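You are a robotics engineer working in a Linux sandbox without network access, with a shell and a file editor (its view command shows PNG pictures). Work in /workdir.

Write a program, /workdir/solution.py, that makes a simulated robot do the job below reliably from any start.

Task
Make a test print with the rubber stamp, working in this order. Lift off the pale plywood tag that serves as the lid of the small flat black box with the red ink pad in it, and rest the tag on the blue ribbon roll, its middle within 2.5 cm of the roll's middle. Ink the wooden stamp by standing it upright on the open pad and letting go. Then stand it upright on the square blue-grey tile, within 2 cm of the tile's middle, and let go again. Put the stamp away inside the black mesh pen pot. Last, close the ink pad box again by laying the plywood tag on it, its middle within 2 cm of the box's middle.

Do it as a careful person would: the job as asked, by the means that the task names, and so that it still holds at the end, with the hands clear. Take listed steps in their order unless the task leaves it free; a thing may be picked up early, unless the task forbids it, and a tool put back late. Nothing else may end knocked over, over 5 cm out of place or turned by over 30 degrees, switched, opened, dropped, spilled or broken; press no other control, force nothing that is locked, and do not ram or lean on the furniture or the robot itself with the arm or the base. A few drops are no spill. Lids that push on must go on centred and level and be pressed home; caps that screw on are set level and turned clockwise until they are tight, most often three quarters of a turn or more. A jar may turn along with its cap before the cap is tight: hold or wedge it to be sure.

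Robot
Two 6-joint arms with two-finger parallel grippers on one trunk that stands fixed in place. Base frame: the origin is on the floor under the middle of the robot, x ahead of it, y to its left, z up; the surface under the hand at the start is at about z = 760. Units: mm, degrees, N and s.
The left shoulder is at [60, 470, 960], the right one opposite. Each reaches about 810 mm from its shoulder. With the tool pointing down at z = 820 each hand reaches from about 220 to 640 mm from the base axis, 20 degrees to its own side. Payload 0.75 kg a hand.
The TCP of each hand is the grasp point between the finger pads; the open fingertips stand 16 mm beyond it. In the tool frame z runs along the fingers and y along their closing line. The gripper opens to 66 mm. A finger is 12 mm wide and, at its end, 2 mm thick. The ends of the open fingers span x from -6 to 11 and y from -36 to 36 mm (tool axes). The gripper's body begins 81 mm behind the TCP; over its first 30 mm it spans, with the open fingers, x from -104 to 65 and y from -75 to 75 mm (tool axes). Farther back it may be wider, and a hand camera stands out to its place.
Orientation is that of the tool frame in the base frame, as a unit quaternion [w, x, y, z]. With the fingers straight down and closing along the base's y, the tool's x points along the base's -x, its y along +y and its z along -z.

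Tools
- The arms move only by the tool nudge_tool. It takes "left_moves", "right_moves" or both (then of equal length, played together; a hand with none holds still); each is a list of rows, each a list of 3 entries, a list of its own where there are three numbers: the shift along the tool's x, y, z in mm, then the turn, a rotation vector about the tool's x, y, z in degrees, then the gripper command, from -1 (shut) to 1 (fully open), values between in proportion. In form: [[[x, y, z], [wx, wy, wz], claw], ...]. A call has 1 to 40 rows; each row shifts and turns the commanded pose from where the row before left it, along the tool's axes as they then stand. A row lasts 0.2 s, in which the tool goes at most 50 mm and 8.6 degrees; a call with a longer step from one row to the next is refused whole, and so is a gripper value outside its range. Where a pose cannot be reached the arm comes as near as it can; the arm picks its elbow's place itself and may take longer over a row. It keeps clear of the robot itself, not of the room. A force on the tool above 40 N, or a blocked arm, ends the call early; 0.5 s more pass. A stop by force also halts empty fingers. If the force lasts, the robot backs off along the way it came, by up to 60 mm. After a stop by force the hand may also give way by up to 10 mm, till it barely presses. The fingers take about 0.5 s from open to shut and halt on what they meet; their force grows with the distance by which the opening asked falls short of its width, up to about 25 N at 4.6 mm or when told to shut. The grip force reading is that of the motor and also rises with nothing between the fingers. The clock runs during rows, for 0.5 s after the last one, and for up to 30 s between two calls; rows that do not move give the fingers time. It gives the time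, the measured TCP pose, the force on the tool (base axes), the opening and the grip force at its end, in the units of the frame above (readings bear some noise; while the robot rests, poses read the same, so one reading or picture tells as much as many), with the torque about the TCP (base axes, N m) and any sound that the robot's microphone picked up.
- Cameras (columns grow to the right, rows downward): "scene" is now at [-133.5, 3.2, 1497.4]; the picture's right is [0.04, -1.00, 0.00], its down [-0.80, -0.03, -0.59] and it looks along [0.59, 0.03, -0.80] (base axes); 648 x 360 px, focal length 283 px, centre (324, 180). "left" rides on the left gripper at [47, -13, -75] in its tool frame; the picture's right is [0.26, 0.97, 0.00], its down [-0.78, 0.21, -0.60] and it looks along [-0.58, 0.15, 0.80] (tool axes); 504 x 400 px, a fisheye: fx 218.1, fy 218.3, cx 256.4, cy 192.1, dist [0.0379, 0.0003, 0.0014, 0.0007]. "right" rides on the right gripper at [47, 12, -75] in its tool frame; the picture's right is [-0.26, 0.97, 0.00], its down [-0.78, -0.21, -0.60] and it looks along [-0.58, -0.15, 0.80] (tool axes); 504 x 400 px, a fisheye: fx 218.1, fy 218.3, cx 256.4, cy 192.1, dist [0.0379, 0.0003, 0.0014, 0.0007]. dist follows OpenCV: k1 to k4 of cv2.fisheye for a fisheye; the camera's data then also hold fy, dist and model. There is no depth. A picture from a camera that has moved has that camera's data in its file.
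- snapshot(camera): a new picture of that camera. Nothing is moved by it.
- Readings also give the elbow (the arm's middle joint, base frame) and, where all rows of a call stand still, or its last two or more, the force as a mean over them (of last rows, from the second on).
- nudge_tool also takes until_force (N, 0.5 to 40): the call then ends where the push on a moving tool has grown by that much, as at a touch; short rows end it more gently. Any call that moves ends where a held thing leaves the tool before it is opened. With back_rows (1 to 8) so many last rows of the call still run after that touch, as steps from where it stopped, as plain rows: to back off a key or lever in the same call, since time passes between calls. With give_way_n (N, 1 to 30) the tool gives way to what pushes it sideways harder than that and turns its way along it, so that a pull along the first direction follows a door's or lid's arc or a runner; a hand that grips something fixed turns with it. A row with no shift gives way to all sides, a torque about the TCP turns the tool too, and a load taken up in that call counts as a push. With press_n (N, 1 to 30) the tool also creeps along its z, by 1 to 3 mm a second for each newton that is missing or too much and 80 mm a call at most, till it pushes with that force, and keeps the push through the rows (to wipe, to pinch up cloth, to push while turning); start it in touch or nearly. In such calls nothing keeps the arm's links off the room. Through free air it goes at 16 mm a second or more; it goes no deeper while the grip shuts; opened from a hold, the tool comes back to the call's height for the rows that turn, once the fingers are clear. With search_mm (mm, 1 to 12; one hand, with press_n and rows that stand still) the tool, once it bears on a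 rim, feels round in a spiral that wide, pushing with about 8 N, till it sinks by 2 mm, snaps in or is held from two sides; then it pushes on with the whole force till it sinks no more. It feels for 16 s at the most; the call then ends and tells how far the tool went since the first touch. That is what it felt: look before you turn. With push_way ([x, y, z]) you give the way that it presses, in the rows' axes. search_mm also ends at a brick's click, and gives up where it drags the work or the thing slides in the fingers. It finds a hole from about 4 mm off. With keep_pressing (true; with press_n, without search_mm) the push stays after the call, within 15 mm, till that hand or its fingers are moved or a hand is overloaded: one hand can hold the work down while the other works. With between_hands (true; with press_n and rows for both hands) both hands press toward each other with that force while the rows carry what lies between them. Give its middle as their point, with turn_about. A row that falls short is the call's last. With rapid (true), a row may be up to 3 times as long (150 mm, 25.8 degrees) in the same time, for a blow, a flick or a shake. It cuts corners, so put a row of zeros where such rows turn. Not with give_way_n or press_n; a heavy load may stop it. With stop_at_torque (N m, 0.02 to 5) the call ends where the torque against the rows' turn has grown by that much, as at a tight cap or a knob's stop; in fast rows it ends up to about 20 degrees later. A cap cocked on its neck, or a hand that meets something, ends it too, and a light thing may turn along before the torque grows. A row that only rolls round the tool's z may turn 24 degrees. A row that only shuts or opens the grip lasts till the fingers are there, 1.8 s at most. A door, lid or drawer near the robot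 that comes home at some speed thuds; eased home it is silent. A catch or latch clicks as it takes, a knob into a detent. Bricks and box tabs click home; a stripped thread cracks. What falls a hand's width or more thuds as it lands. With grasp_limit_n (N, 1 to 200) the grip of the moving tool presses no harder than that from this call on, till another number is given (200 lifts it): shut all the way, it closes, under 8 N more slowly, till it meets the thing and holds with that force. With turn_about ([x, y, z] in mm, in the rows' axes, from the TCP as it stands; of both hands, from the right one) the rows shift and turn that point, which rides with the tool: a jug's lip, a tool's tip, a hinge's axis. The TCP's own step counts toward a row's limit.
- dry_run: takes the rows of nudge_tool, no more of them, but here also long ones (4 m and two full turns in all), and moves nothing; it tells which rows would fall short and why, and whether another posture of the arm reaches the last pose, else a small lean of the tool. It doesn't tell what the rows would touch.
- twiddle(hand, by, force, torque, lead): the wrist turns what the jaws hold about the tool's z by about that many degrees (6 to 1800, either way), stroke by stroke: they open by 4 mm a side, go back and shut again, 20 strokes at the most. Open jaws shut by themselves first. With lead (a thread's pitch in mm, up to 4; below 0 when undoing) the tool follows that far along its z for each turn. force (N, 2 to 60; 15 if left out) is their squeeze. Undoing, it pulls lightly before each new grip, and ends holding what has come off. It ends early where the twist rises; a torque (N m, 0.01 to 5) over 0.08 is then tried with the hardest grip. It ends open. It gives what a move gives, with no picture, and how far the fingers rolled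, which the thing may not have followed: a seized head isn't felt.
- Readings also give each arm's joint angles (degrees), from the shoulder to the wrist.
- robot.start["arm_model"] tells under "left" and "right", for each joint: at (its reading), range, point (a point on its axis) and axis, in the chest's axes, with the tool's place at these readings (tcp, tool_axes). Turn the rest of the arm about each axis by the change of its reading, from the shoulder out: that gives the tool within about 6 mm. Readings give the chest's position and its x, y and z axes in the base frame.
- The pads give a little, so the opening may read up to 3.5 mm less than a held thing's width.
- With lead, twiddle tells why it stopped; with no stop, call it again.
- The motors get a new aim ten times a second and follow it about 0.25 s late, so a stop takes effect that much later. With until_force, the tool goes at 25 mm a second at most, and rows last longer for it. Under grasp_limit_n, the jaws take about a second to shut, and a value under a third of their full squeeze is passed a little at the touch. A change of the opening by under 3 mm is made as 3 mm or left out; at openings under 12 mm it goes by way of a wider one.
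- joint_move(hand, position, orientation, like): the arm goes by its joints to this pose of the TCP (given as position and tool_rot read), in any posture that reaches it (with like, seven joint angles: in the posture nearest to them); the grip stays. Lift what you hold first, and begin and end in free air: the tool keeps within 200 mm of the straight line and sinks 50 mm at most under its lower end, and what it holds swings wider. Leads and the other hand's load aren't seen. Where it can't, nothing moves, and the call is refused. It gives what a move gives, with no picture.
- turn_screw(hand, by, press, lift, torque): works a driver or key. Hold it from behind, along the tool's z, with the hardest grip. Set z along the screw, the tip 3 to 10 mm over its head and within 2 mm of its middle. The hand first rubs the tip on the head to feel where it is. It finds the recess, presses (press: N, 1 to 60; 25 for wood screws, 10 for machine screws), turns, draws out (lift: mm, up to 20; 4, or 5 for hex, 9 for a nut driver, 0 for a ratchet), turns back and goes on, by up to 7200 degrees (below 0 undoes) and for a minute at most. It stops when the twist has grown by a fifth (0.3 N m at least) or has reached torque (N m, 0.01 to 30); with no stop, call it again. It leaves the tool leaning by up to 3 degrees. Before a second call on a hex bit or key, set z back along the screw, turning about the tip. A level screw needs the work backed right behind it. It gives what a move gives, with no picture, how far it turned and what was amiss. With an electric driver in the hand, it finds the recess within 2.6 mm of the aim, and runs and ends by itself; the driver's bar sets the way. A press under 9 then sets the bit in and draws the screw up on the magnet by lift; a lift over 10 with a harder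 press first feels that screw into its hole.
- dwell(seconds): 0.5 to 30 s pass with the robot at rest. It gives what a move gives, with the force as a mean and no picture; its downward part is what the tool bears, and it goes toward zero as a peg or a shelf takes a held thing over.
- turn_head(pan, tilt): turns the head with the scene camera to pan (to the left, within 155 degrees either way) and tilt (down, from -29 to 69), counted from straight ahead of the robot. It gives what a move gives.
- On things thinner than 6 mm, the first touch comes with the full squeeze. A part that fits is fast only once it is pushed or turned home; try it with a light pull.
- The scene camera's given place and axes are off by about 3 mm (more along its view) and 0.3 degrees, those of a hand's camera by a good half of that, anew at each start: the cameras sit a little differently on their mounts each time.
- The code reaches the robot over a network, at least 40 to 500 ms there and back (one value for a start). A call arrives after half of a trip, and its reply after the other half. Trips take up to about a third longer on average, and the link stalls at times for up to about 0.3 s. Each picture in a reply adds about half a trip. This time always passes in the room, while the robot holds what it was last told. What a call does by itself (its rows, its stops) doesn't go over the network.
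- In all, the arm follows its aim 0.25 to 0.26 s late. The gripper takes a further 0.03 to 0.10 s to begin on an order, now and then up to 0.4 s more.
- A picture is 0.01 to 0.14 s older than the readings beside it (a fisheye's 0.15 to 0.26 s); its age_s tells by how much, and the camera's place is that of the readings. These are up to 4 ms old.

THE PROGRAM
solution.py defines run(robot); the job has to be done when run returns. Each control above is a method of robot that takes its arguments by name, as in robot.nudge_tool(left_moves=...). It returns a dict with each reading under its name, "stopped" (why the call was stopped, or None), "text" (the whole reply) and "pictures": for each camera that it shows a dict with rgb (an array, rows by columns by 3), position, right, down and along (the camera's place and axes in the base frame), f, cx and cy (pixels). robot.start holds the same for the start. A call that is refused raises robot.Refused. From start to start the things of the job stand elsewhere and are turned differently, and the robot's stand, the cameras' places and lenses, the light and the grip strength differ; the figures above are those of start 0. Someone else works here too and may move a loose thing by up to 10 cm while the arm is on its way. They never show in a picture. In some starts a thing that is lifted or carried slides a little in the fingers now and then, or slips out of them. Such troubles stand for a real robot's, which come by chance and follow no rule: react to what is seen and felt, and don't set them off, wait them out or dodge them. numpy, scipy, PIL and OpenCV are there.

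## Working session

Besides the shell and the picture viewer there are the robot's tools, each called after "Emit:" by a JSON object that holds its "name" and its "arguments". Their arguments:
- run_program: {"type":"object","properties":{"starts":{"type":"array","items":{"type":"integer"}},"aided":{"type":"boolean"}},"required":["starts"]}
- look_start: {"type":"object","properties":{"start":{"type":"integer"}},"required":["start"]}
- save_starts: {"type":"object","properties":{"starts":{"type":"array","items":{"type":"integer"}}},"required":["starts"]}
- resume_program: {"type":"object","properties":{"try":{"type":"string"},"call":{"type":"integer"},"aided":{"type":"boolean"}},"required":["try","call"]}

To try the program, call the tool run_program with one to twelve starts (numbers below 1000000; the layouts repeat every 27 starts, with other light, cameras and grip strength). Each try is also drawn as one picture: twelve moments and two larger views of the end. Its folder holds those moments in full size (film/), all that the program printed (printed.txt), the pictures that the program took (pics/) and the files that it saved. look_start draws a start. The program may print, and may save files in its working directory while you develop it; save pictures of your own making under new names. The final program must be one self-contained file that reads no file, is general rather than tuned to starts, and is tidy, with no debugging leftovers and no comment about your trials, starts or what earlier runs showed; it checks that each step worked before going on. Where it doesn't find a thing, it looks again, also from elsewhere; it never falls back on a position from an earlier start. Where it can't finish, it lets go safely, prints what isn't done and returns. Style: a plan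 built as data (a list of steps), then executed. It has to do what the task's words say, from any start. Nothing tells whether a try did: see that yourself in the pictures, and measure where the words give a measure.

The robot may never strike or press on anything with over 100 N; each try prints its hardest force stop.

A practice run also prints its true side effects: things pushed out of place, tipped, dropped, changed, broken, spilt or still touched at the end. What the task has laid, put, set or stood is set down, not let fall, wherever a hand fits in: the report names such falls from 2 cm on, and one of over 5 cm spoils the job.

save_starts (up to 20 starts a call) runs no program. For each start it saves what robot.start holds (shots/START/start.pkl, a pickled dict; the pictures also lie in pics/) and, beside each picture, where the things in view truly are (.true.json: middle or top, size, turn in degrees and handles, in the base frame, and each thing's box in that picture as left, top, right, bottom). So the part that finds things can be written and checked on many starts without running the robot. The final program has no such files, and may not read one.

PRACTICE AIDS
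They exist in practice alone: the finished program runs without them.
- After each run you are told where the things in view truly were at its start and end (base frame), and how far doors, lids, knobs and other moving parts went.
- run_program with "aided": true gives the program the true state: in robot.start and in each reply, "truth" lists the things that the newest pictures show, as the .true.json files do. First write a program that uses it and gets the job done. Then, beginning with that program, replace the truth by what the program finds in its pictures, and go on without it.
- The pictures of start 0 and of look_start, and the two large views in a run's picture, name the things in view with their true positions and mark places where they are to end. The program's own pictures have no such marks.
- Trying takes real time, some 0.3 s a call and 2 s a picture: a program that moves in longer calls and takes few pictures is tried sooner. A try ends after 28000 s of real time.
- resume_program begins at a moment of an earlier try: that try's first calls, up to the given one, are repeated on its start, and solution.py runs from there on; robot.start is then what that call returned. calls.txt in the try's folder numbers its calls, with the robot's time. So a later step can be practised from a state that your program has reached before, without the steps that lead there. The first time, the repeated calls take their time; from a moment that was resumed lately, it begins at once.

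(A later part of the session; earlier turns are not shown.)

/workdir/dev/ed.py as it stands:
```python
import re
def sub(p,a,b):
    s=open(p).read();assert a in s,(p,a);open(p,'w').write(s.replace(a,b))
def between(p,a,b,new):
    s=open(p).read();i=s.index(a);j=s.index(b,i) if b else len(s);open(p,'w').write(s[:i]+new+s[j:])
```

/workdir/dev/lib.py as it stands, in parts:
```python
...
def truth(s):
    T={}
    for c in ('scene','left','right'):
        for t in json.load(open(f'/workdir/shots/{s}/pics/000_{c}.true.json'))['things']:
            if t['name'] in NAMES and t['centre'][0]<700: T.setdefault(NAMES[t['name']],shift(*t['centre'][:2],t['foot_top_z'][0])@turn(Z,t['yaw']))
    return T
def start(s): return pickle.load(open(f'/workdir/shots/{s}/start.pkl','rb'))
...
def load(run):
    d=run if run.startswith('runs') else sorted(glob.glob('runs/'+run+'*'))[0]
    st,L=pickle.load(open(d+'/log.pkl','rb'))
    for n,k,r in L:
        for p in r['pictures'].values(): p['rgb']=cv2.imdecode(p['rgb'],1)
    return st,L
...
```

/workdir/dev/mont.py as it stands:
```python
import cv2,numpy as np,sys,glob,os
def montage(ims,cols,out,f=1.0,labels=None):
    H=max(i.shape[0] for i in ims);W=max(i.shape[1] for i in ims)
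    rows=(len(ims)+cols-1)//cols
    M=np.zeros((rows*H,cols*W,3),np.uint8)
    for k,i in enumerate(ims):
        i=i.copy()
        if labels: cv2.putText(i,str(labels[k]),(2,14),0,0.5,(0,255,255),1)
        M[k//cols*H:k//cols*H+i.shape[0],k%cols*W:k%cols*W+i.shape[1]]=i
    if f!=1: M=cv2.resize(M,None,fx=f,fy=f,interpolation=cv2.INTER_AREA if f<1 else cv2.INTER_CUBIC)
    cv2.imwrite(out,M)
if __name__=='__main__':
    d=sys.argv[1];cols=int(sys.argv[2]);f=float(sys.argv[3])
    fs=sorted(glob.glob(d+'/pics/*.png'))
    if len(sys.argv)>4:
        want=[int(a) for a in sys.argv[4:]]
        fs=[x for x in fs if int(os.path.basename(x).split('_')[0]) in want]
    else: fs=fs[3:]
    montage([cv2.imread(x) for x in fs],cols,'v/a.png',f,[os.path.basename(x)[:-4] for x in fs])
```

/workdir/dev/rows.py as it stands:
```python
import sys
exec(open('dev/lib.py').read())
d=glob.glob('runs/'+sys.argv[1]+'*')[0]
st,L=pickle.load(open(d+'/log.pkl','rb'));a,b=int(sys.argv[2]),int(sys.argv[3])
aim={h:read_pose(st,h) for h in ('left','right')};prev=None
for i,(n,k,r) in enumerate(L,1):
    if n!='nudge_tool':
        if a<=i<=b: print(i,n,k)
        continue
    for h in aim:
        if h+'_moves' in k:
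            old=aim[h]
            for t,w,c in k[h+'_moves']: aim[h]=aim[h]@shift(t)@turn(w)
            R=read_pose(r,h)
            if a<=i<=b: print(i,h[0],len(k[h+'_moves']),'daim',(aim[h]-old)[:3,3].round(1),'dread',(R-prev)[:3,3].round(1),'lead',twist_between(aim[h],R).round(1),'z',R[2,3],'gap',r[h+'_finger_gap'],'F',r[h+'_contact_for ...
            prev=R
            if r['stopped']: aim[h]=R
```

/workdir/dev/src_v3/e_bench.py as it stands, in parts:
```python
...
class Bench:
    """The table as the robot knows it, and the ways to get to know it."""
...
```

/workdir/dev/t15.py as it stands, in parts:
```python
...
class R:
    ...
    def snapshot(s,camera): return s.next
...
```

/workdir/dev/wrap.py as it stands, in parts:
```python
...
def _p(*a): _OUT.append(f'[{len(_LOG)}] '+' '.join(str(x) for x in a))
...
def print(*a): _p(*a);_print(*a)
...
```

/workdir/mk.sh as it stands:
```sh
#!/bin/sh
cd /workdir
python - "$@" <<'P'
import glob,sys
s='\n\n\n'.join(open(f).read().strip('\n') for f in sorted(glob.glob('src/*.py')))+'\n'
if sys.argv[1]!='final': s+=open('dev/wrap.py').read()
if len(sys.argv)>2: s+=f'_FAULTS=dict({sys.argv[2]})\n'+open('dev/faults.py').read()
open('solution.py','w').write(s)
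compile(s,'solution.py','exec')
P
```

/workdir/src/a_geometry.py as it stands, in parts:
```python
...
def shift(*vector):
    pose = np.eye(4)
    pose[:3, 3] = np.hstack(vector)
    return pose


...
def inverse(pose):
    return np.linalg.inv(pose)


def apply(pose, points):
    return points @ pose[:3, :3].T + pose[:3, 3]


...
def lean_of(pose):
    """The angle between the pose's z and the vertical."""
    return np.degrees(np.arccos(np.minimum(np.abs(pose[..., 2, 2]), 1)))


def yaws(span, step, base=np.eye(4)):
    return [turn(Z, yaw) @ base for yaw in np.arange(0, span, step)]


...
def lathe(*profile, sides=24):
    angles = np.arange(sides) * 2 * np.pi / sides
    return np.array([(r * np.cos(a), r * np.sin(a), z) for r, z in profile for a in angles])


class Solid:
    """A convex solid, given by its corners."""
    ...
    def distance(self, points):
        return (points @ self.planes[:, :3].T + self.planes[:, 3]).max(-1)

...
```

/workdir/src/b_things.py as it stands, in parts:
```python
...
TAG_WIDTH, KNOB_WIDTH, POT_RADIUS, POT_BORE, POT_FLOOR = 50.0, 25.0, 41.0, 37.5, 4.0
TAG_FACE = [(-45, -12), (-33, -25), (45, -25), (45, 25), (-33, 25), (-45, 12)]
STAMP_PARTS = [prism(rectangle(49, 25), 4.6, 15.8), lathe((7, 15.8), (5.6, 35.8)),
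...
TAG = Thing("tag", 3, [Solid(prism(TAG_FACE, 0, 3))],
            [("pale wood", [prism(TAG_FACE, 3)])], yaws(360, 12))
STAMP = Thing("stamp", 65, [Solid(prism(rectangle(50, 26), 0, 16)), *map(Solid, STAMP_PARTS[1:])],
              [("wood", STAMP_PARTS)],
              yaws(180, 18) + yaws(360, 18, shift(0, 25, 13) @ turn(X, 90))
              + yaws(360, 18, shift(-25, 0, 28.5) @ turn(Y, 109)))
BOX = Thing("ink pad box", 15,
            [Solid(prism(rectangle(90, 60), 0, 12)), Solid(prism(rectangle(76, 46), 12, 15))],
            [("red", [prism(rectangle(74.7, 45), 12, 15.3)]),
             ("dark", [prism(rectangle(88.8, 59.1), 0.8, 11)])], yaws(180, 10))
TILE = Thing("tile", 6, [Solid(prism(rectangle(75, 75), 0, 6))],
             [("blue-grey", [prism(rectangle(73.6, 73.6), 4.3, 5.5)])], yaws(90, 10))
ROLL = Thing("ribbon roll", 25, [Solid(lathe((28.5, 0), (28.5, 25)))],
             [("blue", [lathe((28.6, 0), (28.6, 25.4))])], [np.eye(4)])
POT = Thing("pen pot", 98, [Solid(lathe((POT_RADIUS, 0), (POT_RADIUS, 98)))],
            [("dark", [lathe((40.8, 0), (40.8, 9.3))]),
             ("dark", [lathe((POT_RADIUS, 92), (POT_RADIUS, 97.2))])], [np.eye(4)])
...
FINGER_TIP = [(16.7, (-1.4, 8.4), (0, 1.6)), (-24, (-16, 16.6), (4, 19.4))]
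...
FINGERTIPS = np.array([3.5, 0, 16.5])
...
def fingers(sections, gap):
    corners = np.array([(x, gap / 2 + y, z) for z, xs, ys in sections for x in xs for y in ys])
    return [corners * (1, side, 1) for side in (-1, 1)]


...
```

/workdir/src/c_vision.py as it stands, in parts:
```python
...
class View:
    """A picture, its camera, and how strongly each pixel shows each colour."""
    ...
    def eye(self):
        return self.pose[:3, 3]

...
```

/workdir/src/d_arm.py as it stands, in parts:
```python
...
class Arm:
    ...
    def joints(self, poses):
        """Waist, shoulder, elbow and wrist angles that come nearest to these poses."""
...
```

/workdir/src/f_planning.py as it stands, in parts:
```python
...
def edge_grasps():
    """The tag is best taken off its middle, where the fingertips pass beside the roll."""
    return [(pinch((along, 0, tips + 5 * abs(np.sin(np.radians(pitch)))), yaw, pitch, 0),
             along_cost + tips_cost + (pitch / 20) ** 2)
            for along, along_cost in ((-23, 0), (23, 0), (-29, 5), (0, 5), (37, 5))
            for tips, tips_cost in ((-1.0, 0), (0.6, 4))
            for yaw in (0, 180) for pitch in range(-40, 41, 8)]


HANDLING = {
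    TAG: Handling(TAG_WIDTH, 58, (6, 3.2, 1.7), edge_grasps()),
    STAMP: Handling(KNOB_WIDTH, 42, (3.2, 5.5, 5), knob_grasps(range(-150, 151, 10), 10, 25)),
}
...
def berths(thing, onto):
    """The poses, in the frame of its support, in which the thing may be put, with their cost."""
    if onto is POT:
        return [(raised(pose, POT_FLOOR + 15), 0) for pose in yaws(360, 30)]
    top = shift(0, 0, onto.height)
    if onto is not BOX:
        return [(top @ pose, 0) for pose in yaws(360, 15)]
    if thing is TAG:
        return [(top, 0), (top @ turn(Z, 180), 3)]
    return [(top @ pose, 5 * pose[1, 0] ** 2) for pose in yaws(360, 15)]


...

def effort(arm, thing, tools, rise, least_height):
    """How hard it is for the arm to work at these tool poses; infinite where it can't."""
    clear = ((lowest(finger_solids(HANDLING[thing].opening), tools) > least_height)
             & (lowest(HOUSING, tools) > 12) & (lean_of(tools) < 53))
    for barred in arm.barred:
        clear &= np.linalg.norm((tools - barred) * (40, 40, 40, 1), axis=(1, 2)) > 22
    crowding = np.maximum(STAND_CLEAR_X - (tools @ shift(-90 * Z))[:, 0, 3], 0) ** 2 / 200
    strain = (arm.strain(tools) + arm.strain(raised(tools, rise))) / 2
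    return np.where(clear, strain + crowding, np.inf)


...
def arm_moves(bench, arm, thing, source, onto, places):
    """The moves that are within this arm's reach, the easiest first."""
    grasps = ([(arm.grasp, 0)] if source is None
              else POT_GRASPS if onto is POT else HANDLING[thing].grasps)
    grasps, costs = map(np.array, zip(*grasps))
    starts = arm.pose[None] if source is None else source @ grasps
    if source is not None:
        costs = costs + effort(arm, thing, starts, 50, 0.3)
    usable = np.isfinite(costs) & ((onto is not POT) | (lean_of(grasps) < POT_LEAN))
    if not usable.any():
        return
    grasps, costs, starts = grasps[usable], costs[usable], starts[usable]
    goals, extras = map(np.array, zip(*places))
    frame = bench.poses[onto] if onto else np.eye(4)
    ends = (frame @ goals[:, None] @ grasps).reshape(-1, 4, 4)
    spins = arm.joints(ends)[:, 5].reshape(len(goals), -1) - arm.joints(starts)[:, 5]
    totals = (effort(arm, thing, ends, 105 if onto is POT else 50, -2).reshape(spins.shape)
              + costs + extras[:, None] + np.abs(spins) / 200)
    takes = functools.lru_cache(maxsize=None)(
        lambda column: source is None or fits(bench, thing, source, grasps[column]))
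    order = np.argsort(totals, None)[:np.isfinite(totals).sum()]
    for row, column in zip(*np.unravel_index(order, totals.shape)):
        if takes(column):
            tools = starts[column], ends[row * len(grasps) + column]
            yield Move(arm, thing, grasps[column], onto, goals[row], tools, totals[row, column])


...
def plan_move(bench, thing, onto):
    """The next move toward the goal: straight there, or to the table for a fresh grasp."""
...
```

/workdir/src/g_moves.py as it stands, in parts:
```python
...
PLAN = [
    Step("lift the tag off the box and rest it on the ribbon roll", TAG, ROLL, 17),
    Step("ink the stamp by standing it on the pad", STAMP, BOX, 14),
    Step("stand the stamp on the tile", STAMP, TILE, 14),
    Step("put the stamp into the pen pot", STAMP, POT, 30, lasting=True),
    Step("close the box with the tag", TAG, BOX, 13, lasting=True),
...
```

Emit:
{"name": "run_program", "arguments": {"starts": [311], "aided": true}}

```text
start 311: the program ran to its end; ended at 62 s after 45 calls; force stops 0; side effects: none; picture: runs/019_start311/film.png
truly, at the start (base frame, mm): plywood gift tag middle [430.0, -50.0, 776.0], turned 0.0 degrees; ribbon roll middle [269.0, 87.0, 772.0], turned 150.0 degrees; rubber stamp middle [267.0, -93.0, 792.0], turned -90.0 degrees; ink pad middle [430.0, -50.0, 767.0], turned 0.0 degrees; drip tile middle [485.0, -227.0, 763.0], turned 154.0 degrees; pen pot middle [379.0, 76.0, 809.0], turned -48.0 degrees; ribbon end middle [241.0, 83.0, 773.0], its own corners [[244.0, 102.0, 760.0], [244.0, 65.0, 760.0], [245.0, 65.0, 785.0], [244.0, 102.0, 785.0]], 18% lying open; ribbon offcut middle [576.0, -298.0, 761.0], its own corners [[560.0, -288.0, 762.0], [566.0, -308.0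, 762.0], [590.0, -303.0, 761.0], [588.0, -295.0, 761.0]], 100% lying open; sponge middle [545.0, -380.0, 776.0]
truly, at the end (base frame, mm): plywood gift tag middle [270.0, 87.0, 786.0], turned 69.0 degrees; ribbon roll middle [269.0, 87.0, 772.0], turned 150.0 degrees; rubber stamp middle [267.0, -93.0, 792.0], turned -90.0 degrees; ink pad middle [431.0, -52.0, 767.0], turned 2.0 degrees; drip tile middle [485.0, -227.0, 763.0], turned 154.0 degrees; pen pot middle [379.0, 76.0, 809.0], turned -48.0 degrees; glued petal middle [589.0, 538.0, 954.0], its own corners [[596.0, 546.0, 949.0], [581.0, 548.0, 963.0], [579.0, 531.0, 962.0], [595.0, 529.0, 949.0]], 82% lying open; glued petal middle [601.0, 511.0, 954.0], its own corners [[598.0, 521.0, 948.0], [589.0, 509.0, 963.0], [603.0, 499.0, 963.0], [612.0, 513.0, 950.0]], 84% lying open; glued petal middle [597.0, 535.0, 965.0], its own corners [[600.0, 543.0, 958.0], [593.0, 543.0, 977.0], [593.0, 527.0, 977.0], [600.0, 527.0, 958.0]], 44% lying open; sponge middle [545.0, -380.0, 776.0]; flower heart middle [526.0, 379.0, 766.0], turned -7.0 degrees; glued petal middle [615.0, 516.0, 966.0], its own corners [[607.0, 519.0, 958.0], [606.0, 513.0, 978.0], [623.0, 512.0, 979.0], [624.0, 518.0, 959.0]], 40% lying open; glued petal middle [626.0, 509.0, 955.0], its own corners [[616.0, 512.0, 950.0], [621.0, 497.0, 964.0], [637.0, 503.0, 965.0], [632.0, 518.0, 951.0]], 81% lying open; glued petal middle [605.0, 561.0, 954.0], its own corners [[615.0, 558.0, 949.0], [608.0, 573.0, 962.0], [593.0, 566.0, 962.0], [600.0, 551.0, 949.0]], 83% lying open; glued petal middle [616.0, 555.0, 966.0], its own corners [[624.0, 552.0, 959.0], [623.0, 558.0, 979.0], [607.0, 558.0, 978.0], [608.0, 551.0, 958.0]], 39% lying open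; finished flower middle [621.0, 535.0, 868.0], turned -90.0 degrees
Done: lift the tag off the box and rest it on the ribbon roll
```

```bash
cd /workdir && cut -c1-230 runs/019_start311/dbg.txt; python dev/rows.py 019_start311 27 45; sed -n 27,46p runs/019_start311/calls.txt | tr '\n' ';'; ls runs/018_start311/film
```

```text
[2] calib fing:99/148 [ 47.1 -11.1 -75.4]
[4] calib fing:100/148 [ 48.2  12.3 -74.9]
[6] survey ribb [271.9  87.4 760. ] y-2 l0 | tile [ 491.4 -227.2  760. ] y67 l0 | pen  [383.1  76.4 760. ] y0 l0 | tag [431.8 -49.4 775. ] y-0 l0 | ink  [428.4 -55.1 760. ] y-6 l0 | stam [269.2 -94.8 760. ] y89 l0
[6] PLAN right tag -> ribbon roll cost 0.5 grasp [-21.8   0.   16.5] lean 8 [ 0.  0. 25.] y75 l0
[10]  look right tag tile:33/34 pen :135/184 tag:176/177 ink :154/268 x5 err [ 1.2 -0.8  0.6  1.9  0.6 -4.4] [432.3 -51.1 775. ] y0 l0
[16]   lower [-1.1 -0.1  4.3  0.2 -0.1  0.1] lead [0.  2.1 4.4]
[17]  look right tag tile:24/26 pen :51/92 tag:176/177 ink :116/162 x1 err [ 1.3  0.2  1.6  1.6  0.9 -4.4] [432.  -50.2 775. ] y0 l0
[25]   lower [-0.3 -0.9 -1.1  0.2 -0.   0.2] lead [-0.4  1.   3.8]
[26]  look right tag tile:1/8 pen :46/74 tag:161/177 ink :99/119 x1 err [ 2.  -0.2  1.8  1.3  1.2 -4.1] [432.8 -50.3 775. ] y1 l0
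[27]   grip 0 48.9 [411.2 -51.2 791. ]
[30]  load tag:133/163 gap 48.9 grasp [-23.5   0.3  14.8] z [  8.7  -0.6 -56.6]
[30]  look right ribbon roll ribb:99/116 pen :227/260 ink :46/50 x1 err [ 0.1 -0.3  2.8  1.3  1.5 -4.2] [270.7  86.4 760. ] y-5 l0
[41]   lower [ 0.4 -0.1  1.4  0.1 -0.5  0. ] lead [2.1 1.4 7.2]
[42]   grip 57.0 56.7 [262.5  64.  797.6]
[44]  look right tag ribb:23/45 pen :66/79 ink :148/211 tag:172/177 x1 err [ 0.3 -0.6  2.1  1.7  1.6 -4.2] [272.2  86.6 785. ] y70 l0
[44] Done: lift the tag off the box and rest it on the ribbon roll
27 r 6 daim [1.2 1.6 6.2] dread [0.7 0.5 0.4] lead [-0.8 -0.1 -2.  -0.3  0.1  0.2] z 789.2 gap 48.9 F [-3.7, -4.1, 1.3] 
28 r 7 daim [ 0.4  0.5 61.2] dread [-2.4 -3.3 43.2] lead [ -3.6  -3.9 -19.9  -1.9   1.4   0.2] z 832.4 gap 48.9 F [-2.5, -1.0, -8.8] 
29 r 28 daim [-146.9  152.1   -2.7] dread [-141.1  156.7   22.4] lead [ 2.1  0.7  5.1 -0.  -0.5  0. ] z 854.8 gap 48.9 F [1.6, 4.3, 5.7] 
30 snapshot {'camera': 'right'}
31 r 6 daim [ -0.4 -34.6  10.3] dread [ -4.  -39.1 -14.2] lead [ -1.4  -3.7 -19.4  -2.3   0.5   0.3] z 840.6 gap 48.9 F [9.6, 25.3, -2.2] 
32 dry_run {'right_moves': [[[5.035324941805072, 0.8895690689328148, 17.248918356346508], [-0.09057488766547189, 1.296198505907168, -0.040504118810126], -1.0], [[1.0274649783137022, 0.3953967385784267, 10.816372049213783], [0.0007198887187144013, 4.8299054623940584e-05, 0.00022587454318243768], -1.0], [[1.0274574193715296, 0.3955285895715406, 10.816367946578112], [-0.0007118978724896546, -4.86822332508372e-05, -0.00024000658249670237], -1.0], [[0.45948999916492994, 0.1768251618967156, 4.837162319103641], [-0.0007873780256244371, -5.2866385311675116e-05, -0.00024779366172875806], -1.0]]}
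33 r 5 daim [ -0.3  -1.  -44.4] dread [  2.1   4.  -20.1] lead [ 1.   1.3  4.9  0.2 -0.5  0. ] z 820.5 gap 48.9 F [0.6, 4.0, 4.9] 
34 dry_run {'right_moves': [[[2.1435678956489426, 0.583785680684116, 5.97299199653321], [0.0005217759135575108, 3.792061941891699e-05, 0.0002336286167753841], -1.0], [[2.143566323018689, 0.5838313343736559, 5.972988098657424], [-0.0005217759135575816, -3.792061942485706e-05, -0.00023362861677294014], -1.0]]}
35 r 3 daim [ -1.4  -2.3 -12.5] dread [ -0.8  -2.1 -11.9] lead [ 1.5  1.5  5.5  0.2 -0.5  0. ] z 808.6 gap 48.9 F [1.5, 5.4, 5.7] 
36 dry_run {'right_moves': [[[1.392537320250284, 0.6960503039797459, 6.408363494050718], [-3.917379596009349e-15, -1.952890315074723e-15, -3.210006923982986e-14], -1.0]]}
37 r 2 daim [-0.5 -0.3 -6.6] dread [ 0.   0.2 -6.8] lead [ 2.1  2.   5.2  0.2 -0.5  0. ] z 801.8 gap 48.9 F [1.6, 5.1, 4.9] 
38 dry_run {'right_moves': [[[0.6335954657471916, 0.26871027352638066, 2.628784781997183], [6.6170091584710755e-15, -3.014327737025681e-14, 3.5126249431463955e-14], -1.0]]}
39 r 2 daim [-0.2 -0.2 -2.7] dread [-0.2 -0.5 -2.8] lead [ 2.1  1.7  5.1  0.2 -0.5  0. ] z 799.0 gap 48.9 F [2.2, 5.7, 5.5] 
40 dry_run {'right_moves': [[[0.41170420934568597, 0.16894530221190962, 2.663990744350258], [1.283961680244943e-14, 7.917997332993724e-15, -1.9393461849862962e-14], -1.0]]}
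41 r 2 daim [-0.1 -0.  -2.7] dread [-0.1 -0.3 -0.6] lead [ 2.1  1.4  7.2  0.2 -0.5  0. ] z 798.4 gap 48.9 F [-0.2, -3.1, 8.6] 
42 r 3 daim [0.6 1.8 6.5] dread [-0.3 -0.3 -3.6] lead [ 1.1 -0.6 -2.8 -0.6 -0.2  0.2] z 794.8 gap 56.7 F [-1.6, -5.0, 0.2] 
43 r 9 daim [ 0.   0.1 81.5] dread [-1.6 -3.5 62.8] lead [ -0.5  -4.2 -21.5  -2.3   0.5   0.1] z 857.6 gap 56.7 F [0.1, 1.7, -7.0] 
44 snapshot {'camera': 'right'}
45 r 27 daim [  37.5 -464.7  124.5] dread [  38.8 -459.1  143.9] lead [ 0.8  1.4 -2.1  0.5  0.4 -0.2] z 1001.5 gap 56.7 F [9.0, 4.7, -0.4] 
27 32.5 s nudge_tool;28 34.7 s nudge_tool;29 41.2 s nudge_tool;30 41.5 s snapshot;31 43.7 s nudge_tool;32 44.0 s dry_run;33 45.7 s nudge_tool;34 45.9 s dry_run;35 47.3 s nudge_tool;36 47.5 s dry_run;37 48.7 s nudge_tool;38 48.9 s dry_run;39 50.0 s nudge_tool;40 50.3 s dry_run;41 51.5 s nudge_tool;42 52.8 s nudge_tool;43 55.4 s nudge_tool;44 55.6 s snapshot;45 62.0 s nudge_tool;00_0s.png
01_48s.png
02_119s.png
03_164s.png
04_213s.png
05_255s.png
06_314s.png
07_333s.png
08_368s.png
09_404s.png
10_443s.png
11_470s.png
```

```bash
cd /workdir && cat > solution.py <<'E'
def run(robot):
    r=robot.start
    print({k:r[k] for k in ('right_position','right_tool_rot','right_finger_gap','right_contact_force')})
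    for c in ('right',):
        r=robot.snapshot(camera=c)
        for t in r['truth']:
            if t['name'] in('ribbon roll','plywood gift tag'): print(c,{k:v for k,v in t.items() if k not in('box',)})
E
```

```text
(no output)
```

Emit:
{"name": "resume_program", "arguments": {"try": "018_start311", "call": 43, "aided": true}}

```text
start 311: the program ran to its end; ended at 54 s after 1 calls; force stops 0; side effects: roll blue is still touched; tag is still touched; picture: runs/020_start311/film.png
truly, at the start (base frame, mm): plywood gift tag middle [430.0, -50.0, 776.0], turned 0.0 degrees; ribbon roll middle [269.0, 87.0, 772.0], turned 150.0 degrees; rubber stamp middle [267.0, -93.0, 792.0], turned -90.0 degrees; ink pad middle [430.0, -50.0, 767.0], turned 0.0 degrees; drip tile middle [485.0, -227.0, 763.0], turned 154.0 degrees; pen pot middle [379.0, 76.0, 809.0], turned -48.0 degrees; ribbon end middle [241.0, 83.0, 773.0], its own corners [[244.0, 102.0, 760.0], [244.0, 65.0, 760.0], [245.0, 65.0, 785.0], [244.0, 102.0, 785.0]], 18% lying open; ribbon offcut middle [576.0, -298.0, 761.0], its own corners [[560.0, -288.0, 762.0], [566.0, -308.0, 762.0], [590.0, -303.0, 761.0], [588.0, -295.0, 761.0]], 100% lying open; sponge middle [545.0, -380.0, 776.0]
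truly, at the end (base frame, mm): plywood gift tag middle [271.0, 88.0, 787.0], turned 72.0 degrees; ribbon roll middle [269.0, 87.0, 773.0], turned 150.0 degrees; rubber stamp middle [267.0, -93.0, 792.0], turned -90.0 degrees; ink pad middle [430.0, -52.0, 767.0], turned 1.0 degrees; drip tile middle [485.0, -227.0, 763.0], turned 154.0 degrees; pen pot middle [379.0, 76.0, 809.0], turned -48.0 degrees; ribbon end middle [241.0, 83.0, 773.0], its own corners [[244.0, 102.0, 760.0], [244.0, 65.0, 760.0], [245.0, 65.0, 785.0], [244.0, 102.0, 785.0]], 18% lying open; flower heart middle [526.0, 379.0, 766.0], turned -7.0 degrees; finished flower middle [621.0, 535.0, 868.0], turned -90.0 degrees; glued petal middle [636.0, 535.0, 967.0], its own corners [[633.0, 527.0, 959.0], [639.0, 527.0, 979.0], [638.0, 543.0, 979.0], [633.0, 543.0, 959.0]], 38% lying open; flower heart middle [566.0, 348.0, 766.0], turned 0.0 degrees; ribbon flower middle [618.0, 144.0, 775.0], turned -90.0 degrees; ribbon petal middle [697.0, 65.0, 762.0], its own corners [[684.0, 71.0, 760.0], [695.0, 55.0, 762.0], [708.0, 59.0, 766.0], [695.0, 78.0, 763.0]], 100% lying open; ribbon petal middle [701.0, 24.0, 761.0], its own corners [[712.0, 19.0, 760.0], [703.0, 34.0, 761.0], [691.0, 30.0, 761.0], [701.0, 13.0, 761.0]], 100% lying open; ribbon petal middle [701.0, 25.0, 763.0], its own corners [[704.0, 39.0, 761.0], [691.0, 23.0, 763.0], [698.0, 13.0, 763.0], [713.0, 29.0, 761.0]], 100% lying open
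{'right_position': [264.4, 64.9, 798.3], 'right_tool_rot': [0.069, -0.616, 0.784, 0.028], 'right_finger_gap': 48.9, 'right_contact_force': [2.6, 4.8, 10.4]}
right {'name': 'plywood gift tag', 'centre': [271.0, 88.0, 787.0], 'size': [90.0, 50.0, 3.0], 'yaw': 72.0, 'tilt': 1, 'foot_top_z': [785.0, 790.0]}
right {'name': 'ribbon roll', 'centre': [269.0, 87.0, 773.0], 'size': [57.0, 57.0, 25.0], 'yaw': 150.0, 'tilt': 0, 'foot_top_z': [760.0, 785.0]}
```

Emit:
{"name": "resume_program", "arguments": {"try": "018_start311", "call": 44, "aided": true}}

```text
start 311: the program ran to its end; ended at 55 s after 1 calls; force stops 0; side effects: roll blue end is still touched; picture: runs/021_start311/film.png
truly, at the start (base frame, mm): plywood gift tag middle [430.0, -50.0, 776.0], turned 0.0 degrees; ribbon roll middle [269.0, 87.0, 772.0], turned 150.0 degrees; rubber stamp middle [267.0, -93.0, 792.0], turned -90.0 degrees; ink pad middle [430.0, -50.0, 767.0], turned 0.0 degrees; drip tile middle [485.0, -227.0, 763.0], turned 154.0 degrees; pen pot middle [379.0, 76.0, 809.0], turned -48.0 degrees; ribbon end middle [241.0, 83.0, 773.0], its own corners [[244.0, 102.0, 760.0], [244.0, 65.0, 760.0], [245.0, 65.0, 785.0], [244.0, 102.0, 785.0]], 18% lying open; ribbon offcut middle [576.0, -298.0, 761.0], its own corners [[560.0, -288.0, 762.0], [566.0, -308.0, 762.0], [590.0, -303.0, 761.0], [588.0, -295.0, 761.0]], 100% lying open; sponge middle [545.0, -380.0, 776.0]
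truly, at the end (base frame, mm): plywood gift tag middle [271.0, 88.0, 786.0], turned 73.0 degrees; ribbon roll middle [269.0, 86.0, 772.0], turned 152.0 degrees; rubber stamp middle [267.0, -93.0, 792.0], turned -90.0 degrees; ink pad middle [430.0, -52.0, 767.0], turned 1.0 degrees; drip tile middle [485.0, -227.0, 763.0], turned 154.0 degrees; pen pot middle [379.0, 76.0, 809.0], turned -48.0 degrees; ribbon end middle [235.0, 85.0, 771.0], its own corners [[243.0, 100.0, 760.0], [228.0, 69.0, 757.0], [241.0, 68.0, 777.0], [243.0, 100.0, 785.0]], 39% lying open; glued petal middle [589.0, 538.0, 954.0], its own corners [[596.0, 546.0, 949.0], [581.0, 548.0, 963.0], [579.0, 531.0, 962.0], [595.0, 529.0, 949.0]], 82% lying open; glued petal middle [601.0, 511.0, 954.0], its own corners [[598.0, 521.0, 948.0], [589.0, 509.0, 963.0], [603.0, 499.0, 963.0], [612.0, 513.0, 950.0]], 84% lying open; glued petal middle [597.0, 535.0, 965.0], its own corners [[600.0, 543.0, 958.0], [593.0, 543.0, 977.0], [593.0, 527.0, 977.0], [600.0, 527.0, 958.0]], 44% lying open; flower heart middle [526.0, 379.0, 766.0], turned -7.0 degrees; glued petal middle [615.0, 516.0, 966.0], its own corners [[607.0, 519.0, 958.0], [606.0, 513.0, 978.0], [623.0, 512.0, 979.0], [624.0, 518.0, 959.0]], 40% lying open; glued petal middle [626.0, 509.0, 955.0], its own corners [[616.0, 512.0, 950.0], [621.0, 497.0, 964.0], [637.0, 503.0, 965.0], [632.0, 518.0, 951.0]], 81% lying open; glued petal middle [605.0, 561.0, 954.0], its own corners [[615.0, 558.0, 949.0], [608.0, 573.0, 962.0], [593.0, 566.0, 962.0], [600.0, 551.0, 949.0]], 83% lying open; glued petal middle [616.0, 555.0, 966.0], its own corners [[624.0, 552.0, 959.0], [623.0, 558.0, 979.0], [607.0, 558.0, 978.0], [608.0, 551.0, 958.0]], 39%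 lying open; finished flower middle [621.0, 535.0, 868.0], turned -90.0 degrees
{'right_position': [263.7, 64.6, 794.6], 'right_tool_rot': [0.068, -0.616, 0.785, 0.027], 'right_finger_gap': 56.7, 'right_contact_force': [4.8, 9.6, 2.9]}
right {'name': 'plywood gift tag', 'centre': [271.0, 88.0, 786.0], 'size': [90.0, 50.0, 3.0], 'yaw': 73.0, 'tilt': 0, 'foot_top_z': [785.0, 788.0]}
right {'name': 'ribbon roll', 'centre': [269.0, 86.0, 772.0], 'size': [57.0, 57.0, 25.0], 'yaw': 152.0, 'tilt': 0, 'foot_top_z': [760.0, 785.0]}
```

Emit:
{"name": "resume_program", "arguments": {"try": "018_start311", "call": 45, "aided": true}}

```text
start 311: the program ran to its end; ended at 58 s after 1 calls; force stops 0; side effects: roll blue tipped; roll blue was pushed out of place; roll blue end was pushed out of place; picture: runs/022_start311/film.png
truly, at the start (base frame, mm): plywood gift tag middle [430.0, -50.0, 776.0], turned 0.0 degrees; ribbon roll middle [269.0, 87.0, 772.0], turned 150.0 degrees; rubber stamp middle [267.0, -93.0, 792.0], turned -90.0 degrees; ink pad middle [430.0, -50.0, 767.0], turned 0.0 degrees; drip tile middle [485.0, -227.0, 763.0], turned 154.0 degrees; pen pot middle [379.0, 76.0, 809.0], turned -48.0 degrees; ribbon end middle [241.0, 83.0, 773.0], its own corners [[244.0, 102.0, 760.0], [244.0, 65.0, 760.0], [245.0, 65.0, 785.0], [244.0, 102.0, 785.0]], 18% lying open; ribbon offcut middle [576.0, -298.0, 761.0], its own corners [[560.0, -288.0, 762.0], [566.0, -308.0, 762.0], [590.0, -303.0, 761.0], [588.0, -295.0, 761.0]], 100% lying open; sponge middle [545.0, -380.0, 776.0]
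truly, at the end (base frame, mm): plywood gift tag middle [310.0, 93.0, 761.0], turned 89.0 degrees; ribbon roll middle [237.0, 78.0, 791.0], turned 176.0 degrees; rubber stamp middle [267.0, -93.0, 792.0], turned -90.0 degrees; ink pad middle [430.0, -52.0, 767.0], turned 1.0 degrees; drip tile middle [485.0, -227.0, 763.0], turned 154.0 degrees; pen pot middle [379.0, 76.0, 809.0], turned -48.0 degrees; ribbon end middle [230.0, 64.0, 821.0], its own corners [[213.0, 74.0, 811.0], [232.0, 44.0, 814.0], [249.0, 59.0, 823.0], [233.0, 85.0, 822.0]], 90% lying open; glued petal middle [589.0, 538.0, 954.0], its own corners [[596.0, 546.0, 949.0], [581.0, 548.0, 963.0], [579.0, 531.0, 962.0], [595.0, 529.0, 949.0]], 82% lying open; glued petal middle [601.0, 511.0, 954.0], its own corners [[598.0, 521.0, 948.0], [589.0, 509.0, 963.0], [603.0, 499.0, 963.0], [612.0, 513.0, 950.0]], 84% lying open; glued petal middle [597.0, 535.0, 965.0], its own corners [[600.0, 543.0, 958.0], [593.0, 543.0, 977.0], [593.0, 527.0, 977.0], [600.0, 527.0, 958.0]], 44% lying open; flower heart middle [526.0, 379.0, 766.0], turned -7.0 degrees; glued petal middle [615.0, 516.0, 966.0], its own corners [[607.0, 519.0, 958.0], [606.0, 513.0, 978.0], [623.0, 512.0, 979.0], [624.0, 518.0, 959.0]], 40% lying open; glued petal middle [626.0, 509.0, 955.0], its own corners [[616.0, 512.0, 950.0], [621.0, 497.0, 964.0], [637.0, 503.0, 965.0], [632.0, 518.0, 951.0]], 81% lying open; glued petal middle [605.0, 561.0, 954.0], its own corners [[615.0, 558.0, 949.0], [608.0, 573.0, 962.0], [593.0, 566.0, 962.0], [600.0, 551.0, 949.0]], 83% lying open; glued petal middle [616.0, 555.0, 966.0], its own corners [[624.0, 552.0, 959.0], [623.0, 558.0, 979.0], [607.0, 558.0, 978.0], [608.0, 551.0, 958.0]], 39%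 lying open; finished flower middle [621.0, 535.0, 868.0], turned -90.0 degrees
{'right_position': [260.9, 59.3, 853.9], 'right_tool_rot': [0.057, -0.615, 0.786, 0.02], 'right_finger_gap': 56.7, 'right_contact_force': [-0.9, -2.2, -9.2]}
right {'name': 'plywood gift tag', 'centre': [310.0, 93.0, 761.0], 'size': [90.0, 50.0, 3.0], 'yaw': 89.0, 'tilt': 0, 'foot_top_z': [760.0, 763.0]}
right {'name': 'ribbon roll', 'centre': [238.0, 78.0, 791.0], 'size': [57.0, 57.0, 25.0], 'yaw': 176.0, 'tilt': 66, 'foot_top_z': [754.0, 828.0]}
```

```bash
cd /workdir && ls runs/02[01]_start311/pics runs/021_start311/film; python - <<'E'
import cv2,numpy as np,glob
ims=[cv2.imread(sorted(glob.glob(f'runs/{r}_start311/pics/*right.png'))[-1]) for r in ('020','021')]
ims.append(cv2.imread('runs/018_start311/pics/036_right.png'))
cv2.imwrite('v/a.png',np.hstack([cv2.resize(i[20:260,150:430],None,fx=2.2,fy=2.2,interpolation=cv2.INTER_CUBIC) for i in ims]))
E
```

```text
runs/020_start311/pics:
053_right.json
053_right.png

runs/021_start311/film:
00_52s.png
01_52s.png
02_52s.png
03_52s.png
04_52s.png
05_52s.png
06_55s.png
07_55s.png
08_55s.png
09_55s.png
10_55s.png
11_55s.png

runs/021_start311/pics:
054_right.json
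054_right.png
```

View /workdir/v/a.png

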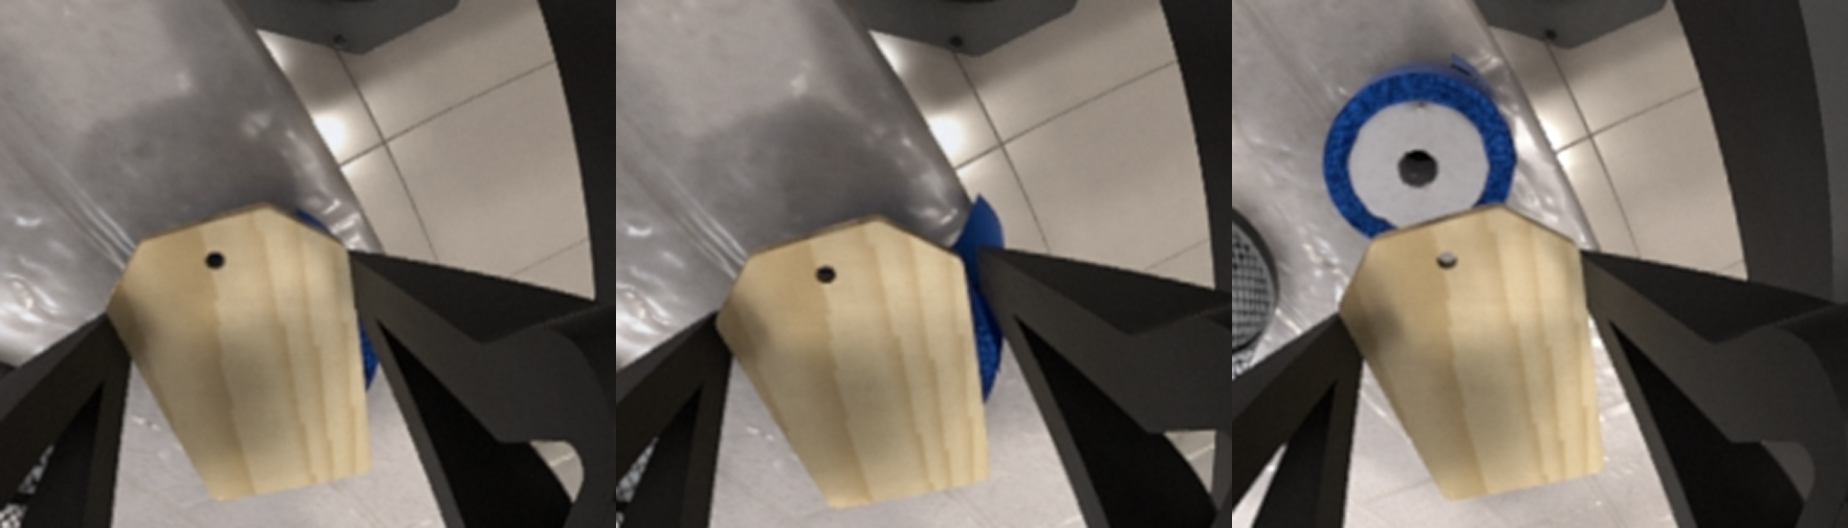

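```bash
cd /workdir && sed -n 66,82p runs/018_start311/calls.txt | tr '\n' ';'; python - <<'E'
import json,numpy as np
for s in range(0,27):
    T={}
    for c in ('scene','left','right'):
        for t in json.load(open(f'shots/{s}/pics/000_{c}.true.json'))['things']: T.setdefault(t['name'],t)
    if 'ribbon end' in T:
        e=T['ribbon end'];k=[v for k,v in e.items() if 'corner' in k][0]
        print(s,np.linalg.norm(np.array(k)[:,:2]-T['ribbon roll']['centre'][:2],axis=1).round(1),end='; ')
E
cat > solution.py <<'E'
def run(robot):
    r=robot.start
    print({k:r[k] for k in ('left_position','left_tool_rot','left_finger_gap','left_contact_force')})
E
```

```text
66 82.0 s snapshot;67 82.5 s dry_run;68 83.8 s nudge_tool;69 84.1 s dry_run;70 85.5 s nudge_tool;71 85.7 s dry_run;72 86.9 s nudge_tool;73 87.1 s dry_run;74 88.3 s nudge_tool;75 88.5 s dry_run;76 89.7 s nudge_tool;77 89.9 s snapshot;78 92.2 s nudge_tool;79 92.5 s dry_run;80 93.8 s nudge_tool;81 94.1 s dry_run;82 95.5 s nudge_tool;0 [32.8 28.8 28.8 33.4]; 1 [33.1 28.6 28.6 33.1]; 2 [32.9 32.6 29.  29. ]; 4 [33.  29.2 29.2 33. ]; 5 [33.1 33.1 29.6 29.6]; 6 [29.1 29.1 33.6 32.7]; 7 [29.1 32.8 32.8 29.1]; 8 [33.  29.1 29.1 33. ]; 9 [33.2 33.1 29.6 29.6]; 10 [32.3 29.1 29.1 33.6]; 11 [32.8 32.6 29.2 29.2]; 12 [33.2 32.7 29.1 29.1]; 13 [33.2 33.2 29.7 29.7]; 14 [32.6 29.2 29.2 33.3]; 15 [29.1 29.1 33.2 33.2]; 16 [33.2 33.2 29.2 29.2]; 17 [32.6 29.4 29.4 33.1]; 18 [28.6 33.6 32.2 28.6]; 19 [33.  33.  29.4 29.4]; 20 [28.8 28.8 33.4 32.6]; 21 [28.8 33.4 32.8 28.8]; 22 [29.1 33.2 33.2 29.1]; 23 [32.6 29.7 29.7 32.6]; 24 [33.1 29.2 29.2 33.1]; 25 [33.  29.4 29.4 33. ]; 26 [29.2 33.1 33.1 29.2]; 
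```

Emit:
{"name": "resume_program", "arguments": {"try": "018_start311", "call": 76, "aided": true}}

```text
start 311: the program ran to its end; ended at 90 s after 0 calls; force stops 0; side effects: roll blue tipped; roll blue was pushed out of place; roll blue end was pushed out of place; picture: runs/023_start311/film.png
truly, at the start (base frame, mm): plywood gift tag middle [430.0, -50.0, 776.0], turned 0.0 degrees; ribbon roll middle [269.0, 87.0, 772.0], turned 150.0 degrees; rubber stamp middle [267.0, -93.0, 792.0], turned -90.0 degrees; ink pad middle [430.0, -50.0, 767.0], turned 0.0 degrees; drip tile middle [485.0, -227.0, 763.0], turned 154.0 degrees; pen pot middle [379.0, 76.0, 809.0], turned -48.0 degrees; ribbon end middle [241.0, 83.0, 773.0], its own corners [[244.0, 102.0, 760.0], [244.0, 65.0, 760.0], [245.0, 65.0, 785.0], [244.0, 102.0, 785.0]], 18% lying open; ribbon offcut middle [576.0, -298.0, 761.0], its own corners [[560.0, -288.0, 762.0], [566.0, -308.0, 762.0], [590.0, -303.0, 761.0], [588.0, -295.0, 761.0]], 100% lying open; sponge middle [545.0, -380.0, 776.0]
truly, at the end (base frame, mm): plywood gift tag middle [310.0, 93.0, 761.0], turned 89.0 degrees; ribbon roll middle [237.0, 78.0, 791.0], turned 176.0 degrees; rubber stamp middle [267.0, -93.0, 792.0], turned -90.0 degrees; ink pad middle [430.0, -52.0, 767.0], turned 1.0 degrees; drip tile middle [485.0, -227.0, 763.0], turned 154.0 degrees; pen pot middle [379.0, 76.0, 809.0], turned -48.0 degrees; ribbon end middle [231.0, 64.0, 818.0], its own corners [[213.0, 74.0, 811.0], [233.0, 45.0, 808.0], [251.0, 60.0, 817.0], [233.0, 85.0, 822.0]], 90% lying open; sponge middle [545.0, -380.0, 776.0]; flower heart middle [526.0, 379.0, 766.0], turned -7.0 degrees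; flower heart middle [566.0, 348.0, 766.0], turned 0.0 degrees; ribbon flower middle [618.0, 144.0, 775.0], turned -90.0 degrees; ribbon petal middle [675.0, 61.0, 762.0], its own corners [[674.0, 73.0, 761.0], [667.0, 56.0, 762.0], [678.0, 53.0, 761.0], [684.0, 66.0, 761.0]], 100% lying open; hot glue stick middle [658.0, -395.0, 767.0], turned 0.0 degrees; ribbon petal middle [701.0, 25.0, 763.0], its own corners [[704.0, 39.0, 761.0], [691.0, 23.0, 763.0], [698.0, 13.0, 763.0], [713.0, 29.0, 761.0]], 100% lying open; hot glue stick middle [672.0, -395.0, 767.0], turned 0.0 degrees; glue stick tray middle [680.0, -395.0, 768.0], turned -90.0 degrees
{'left_position': [295.4, 126.8, 766.2], 'left_tool_rot': [-0.223, -0.614, 0.716, -0.248], 'left_finger_gap': 58.9, 'left_contact_force': [-3.9, 10.0, 21.7]}
```

```bash
cd /workdir && cat > /tmp/e2.py <<'E'
import sys;sys.path.insert(0,'dev')
from ed import sub,between
A,B,C,D,E,F,G=['src/'+n+'.py' for n in 'a_geometry b_things c_vision d_arm e_bench f_planning g_moves'.split()]
sub(B,'''TAG_FACE =''','''RIBBON_END = Solid(lathe((33.5, 0), (33.5, 25)))    # how far it may stand off its roll
TAG_FACE =''')
sub(F,'''in ((-23, 0), (23, 0), (-29, 5), (0, 5), (37, 5))''','''in ((-27, 0), (27, 0), (-18, 4), (0, 5), (37, 5))''')
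sub(F,'''    if onto is not BOX:
        return [(top @ pose, 0) for pose in yaws(360, 15)]
''','''    if onto is ROLL:    # a little off its middle, for the fingers to stay away from the ribbon
        return [(top @ pose, 0) for off in (-9, 9) for pose in yaws(360, 15, shift(off * X))]
    if onto is TILE:
        return [(top @ pose, 0) for pose in yaws(360, 15)]
''')
sub(F,'''def effort(arm, thing, tools, rise, least_height):
''','''def snag_risk(bench, thing, tools):
    """The cost of fingertips near the ribbon's loose end, by which they would pull the roll over."""
    if ROLL not in bench.poses:
        return 0.0
    tips = np.vstack(fingers(FINGER_TIP[:1], HANDLING[thing].width))
    tools = inverse(bench.poses[ROLL]) @ tools
    tips = tips @ np.swapaxes(tools[:, :3, :3], 1, 2) + tools[:, None, :3, 3]
    return 3 * np.maximum(5 - RIBBON_END.distance(tips).min(1), 0)


def effort(bench, arm, thing, tools, rise, least_height):
''')
sub(F,'''strain + crowding, np.inf)''','''strain + crowding + snag_risk(bench, thing, tools), np.inf)''')
sub(F,'''effort(arm, thing, starts,''','''effort(bench, arm, thing, starts,''')
sub(F,'''    totals = (effort(arm, thing, ends, 105 if onto is POT else 50, -2).reshape(spins.shape)
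              + costs + extras[:, None] + np.abs(spins) / 200)
''','''    efforts = effort(bench, arm, thing, ends, 105 if onto is POT else 50, -2).reshape(spins.shape)
    totals = efforts + costs + extras[:, None] + np.abs(spins) / 200
''')
E
python /tmp/e2.py; cat > dev/t22.py <<'E'
exec(open('dev/lib.py').read())
class R:
    def __init__(s,st): s.start=st
for s in range(27):
    st=start(s);b=Bench(R(st));b.poses=truth(s);b.scene=View(st['pictures']['scene']);out=[];t0=time.time()
    for step in (PLAN[0],PLAN[4]):
        m=plan_move(b,step.thing,step.onto)
        if not m: out.append('NONE');break
        g=(b.poses[m.onto] if m.onto else np.eye(4))@m.berth
        out.append(f"{m.arm.name[0]}{'' if m.onto else '*'} c{m.cost:.1f} p{lean_of(m.grasp):.0f} along{apply(m.grasp,FINGERTIPS)[0]:.0f} snag{snag_risk(b,TAG,np.array(m.tools)).max():.0f} e{m.arm.joints(m.tools[0])[2]:.0f}/{m.arm.joints(m.tools[1])[2]:.0f}");b.poses[step.thing]=g
        b.poses.pop(STAMP,0)
    print(s,f'{time.time()-t0:.1f}s',' | '.join(out))
E
python dev/t22.py
```

```text
0 0.1s r c0.1 p0 along-27 snag0 e66/56 | r c0.1 p0 along-27 snag0 e56/66
1 0.1s r c0.2 p8 along27 snag0 e44/49 | r c0.2 p8 along27 snag0 e49/44
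2 0.1s r c0.1 p0 along-27 snag0 e52/83 | r c0.1 p0 along-27 snag0 e83/52
3 0.1s r c0.0 p0 along-27 snag0 e52/78 | r c0.0 p0 along-27 snag0 e78/52
4 0.1s l c0.9 p8 along-27 snag0 e41/109 | l c0.9 p8 along-27 snag0 e109/41
5 0.1s r c0.0 p0 along27 snag0 e64/56 | r c0.0 p0 along27 snag0 e56/64
6 0.1s r c0.5 p8 along-27 snag0 e59/48 | r c0.5 p8 along-27 snag0 e48/59
7 0.1s l c0.2 p8 along27 snag0 e45/74 | l c0.2 p8 along27 snag0 e74/45
8 0.1s r c0.1 p0 along-27 snag0 e52/60 | r c0.1 p0 along-27 snag0 e60/52
9 0.1s l c0.1 p0 along-27 snag0 e52/97 | l c0.1 p0 along-27 snag0 e97/52
10 0.1s r c0.3 p0 along-27 snag0 e66/58 | r c0.3 p0 along-27 snag0 e58/66
11 0.1s r c0.9 p8 along-27 snag0 e41/62 | r c0.9 p8 along-27 snag0 e62/41
12 0.1s r c0.0 p0 along27 snag0 e64/80 | r c0.0 p0 along27 snag0 e80/64
13 0.1s l c0.0 p0 along-27 snag0 e52/92 | l c0.0 p0 along-27 snag0 e92/52
14 0.1s r c0.5 p0 along-27 snag0 e52/43 | r c0.5 p0 along-27 snag0 e43/52
15 0.1s l c0.0 p0 along-27 snag0 e52/88 | l c0.0 p0 along-27 snag0 e88/52
16 0.1s r c0.2 p0 along-27 snag0 e52/44 | r c0.2 p0 along-27 snag0 e44/52
17 0.1s r c0.0 p0 along-27 snag0 e52/81 | r c0.0 p0 along-27 snag0 e81/52
18 0.1s r c0.6 p8 along-27 snag0 e41/55 | r c0.6 p8 along-27 snag0 e55/41
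19 0.1s l c0.4 p8 along-27 snag0 e41/85 | l c0.4 p8 along-27 snag0 e85/41
20 0.1s l c0.8 p8 along-27 snag0 e41/108 | l c0.8 p8 along-27 snag0 e108/41
21 0.1s l c0.2 p8 along27 snag0 e45/75 | l c0.2 p8 along27 snag0 e75/45
22 0.1s r c0.2 p8 along27 snag0 e44/72 | r c0.2 p8 along27 snag0 e72/44
23 0.1s r c0.0 p0 along-27 snag0 e52/83 | r c0.0 p0 along-27 snag0 e83/52
24 0.1s l c0.7 p8 along-27 snag0 e41/74 | l c0.7 p8 along-27 snag0 e74/41
25 0.1s l c0.0 p0 along-27 snag0 e52/90 | l c0.0 p0 along-27 snag0 e90/52
26 0.1s l c0.0 p0 along-27 snag0 e52/84 | l c0.0 p0 along-27 snag0 e84/52
```

```bash
cd /workdir && cat > dev/tagtest.py <<'E'

_release=release
def _tr(b,arm,label):
    r=b.robot.snapshot(camera=arm.name)
    _p('TRUTH',label,' | '.join(f"{t['name'][:9]} {t['centre']} tilt {t.get('tilt')} z {t.get('foot_top_z')}" for t in r['truth'] if t['name'] in('plywood gift tag','ribbon roll')),'read z',arm.read[2,3].round(1),'F',r[arm.name+'_contact_force'])
def release(b,arm,onto):
    _tr(b,arm,'before '+str(onto and onto.name))
    g=arm.grip
    def grip(o): g(o);_tr(b,arm,'opened')
    arm.grip=grip
    try: _release(b,arm,onto)
    finally: del arm.grip
    _tr(b,arm,'risen')
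PLAN[4].lasting=False
PLAN[:]=[PLAN[0],PLAN[4]]*3
E
./mk.sh dev && cat dev/tagtest.py >> solution.py
```

```text
(no output)
```

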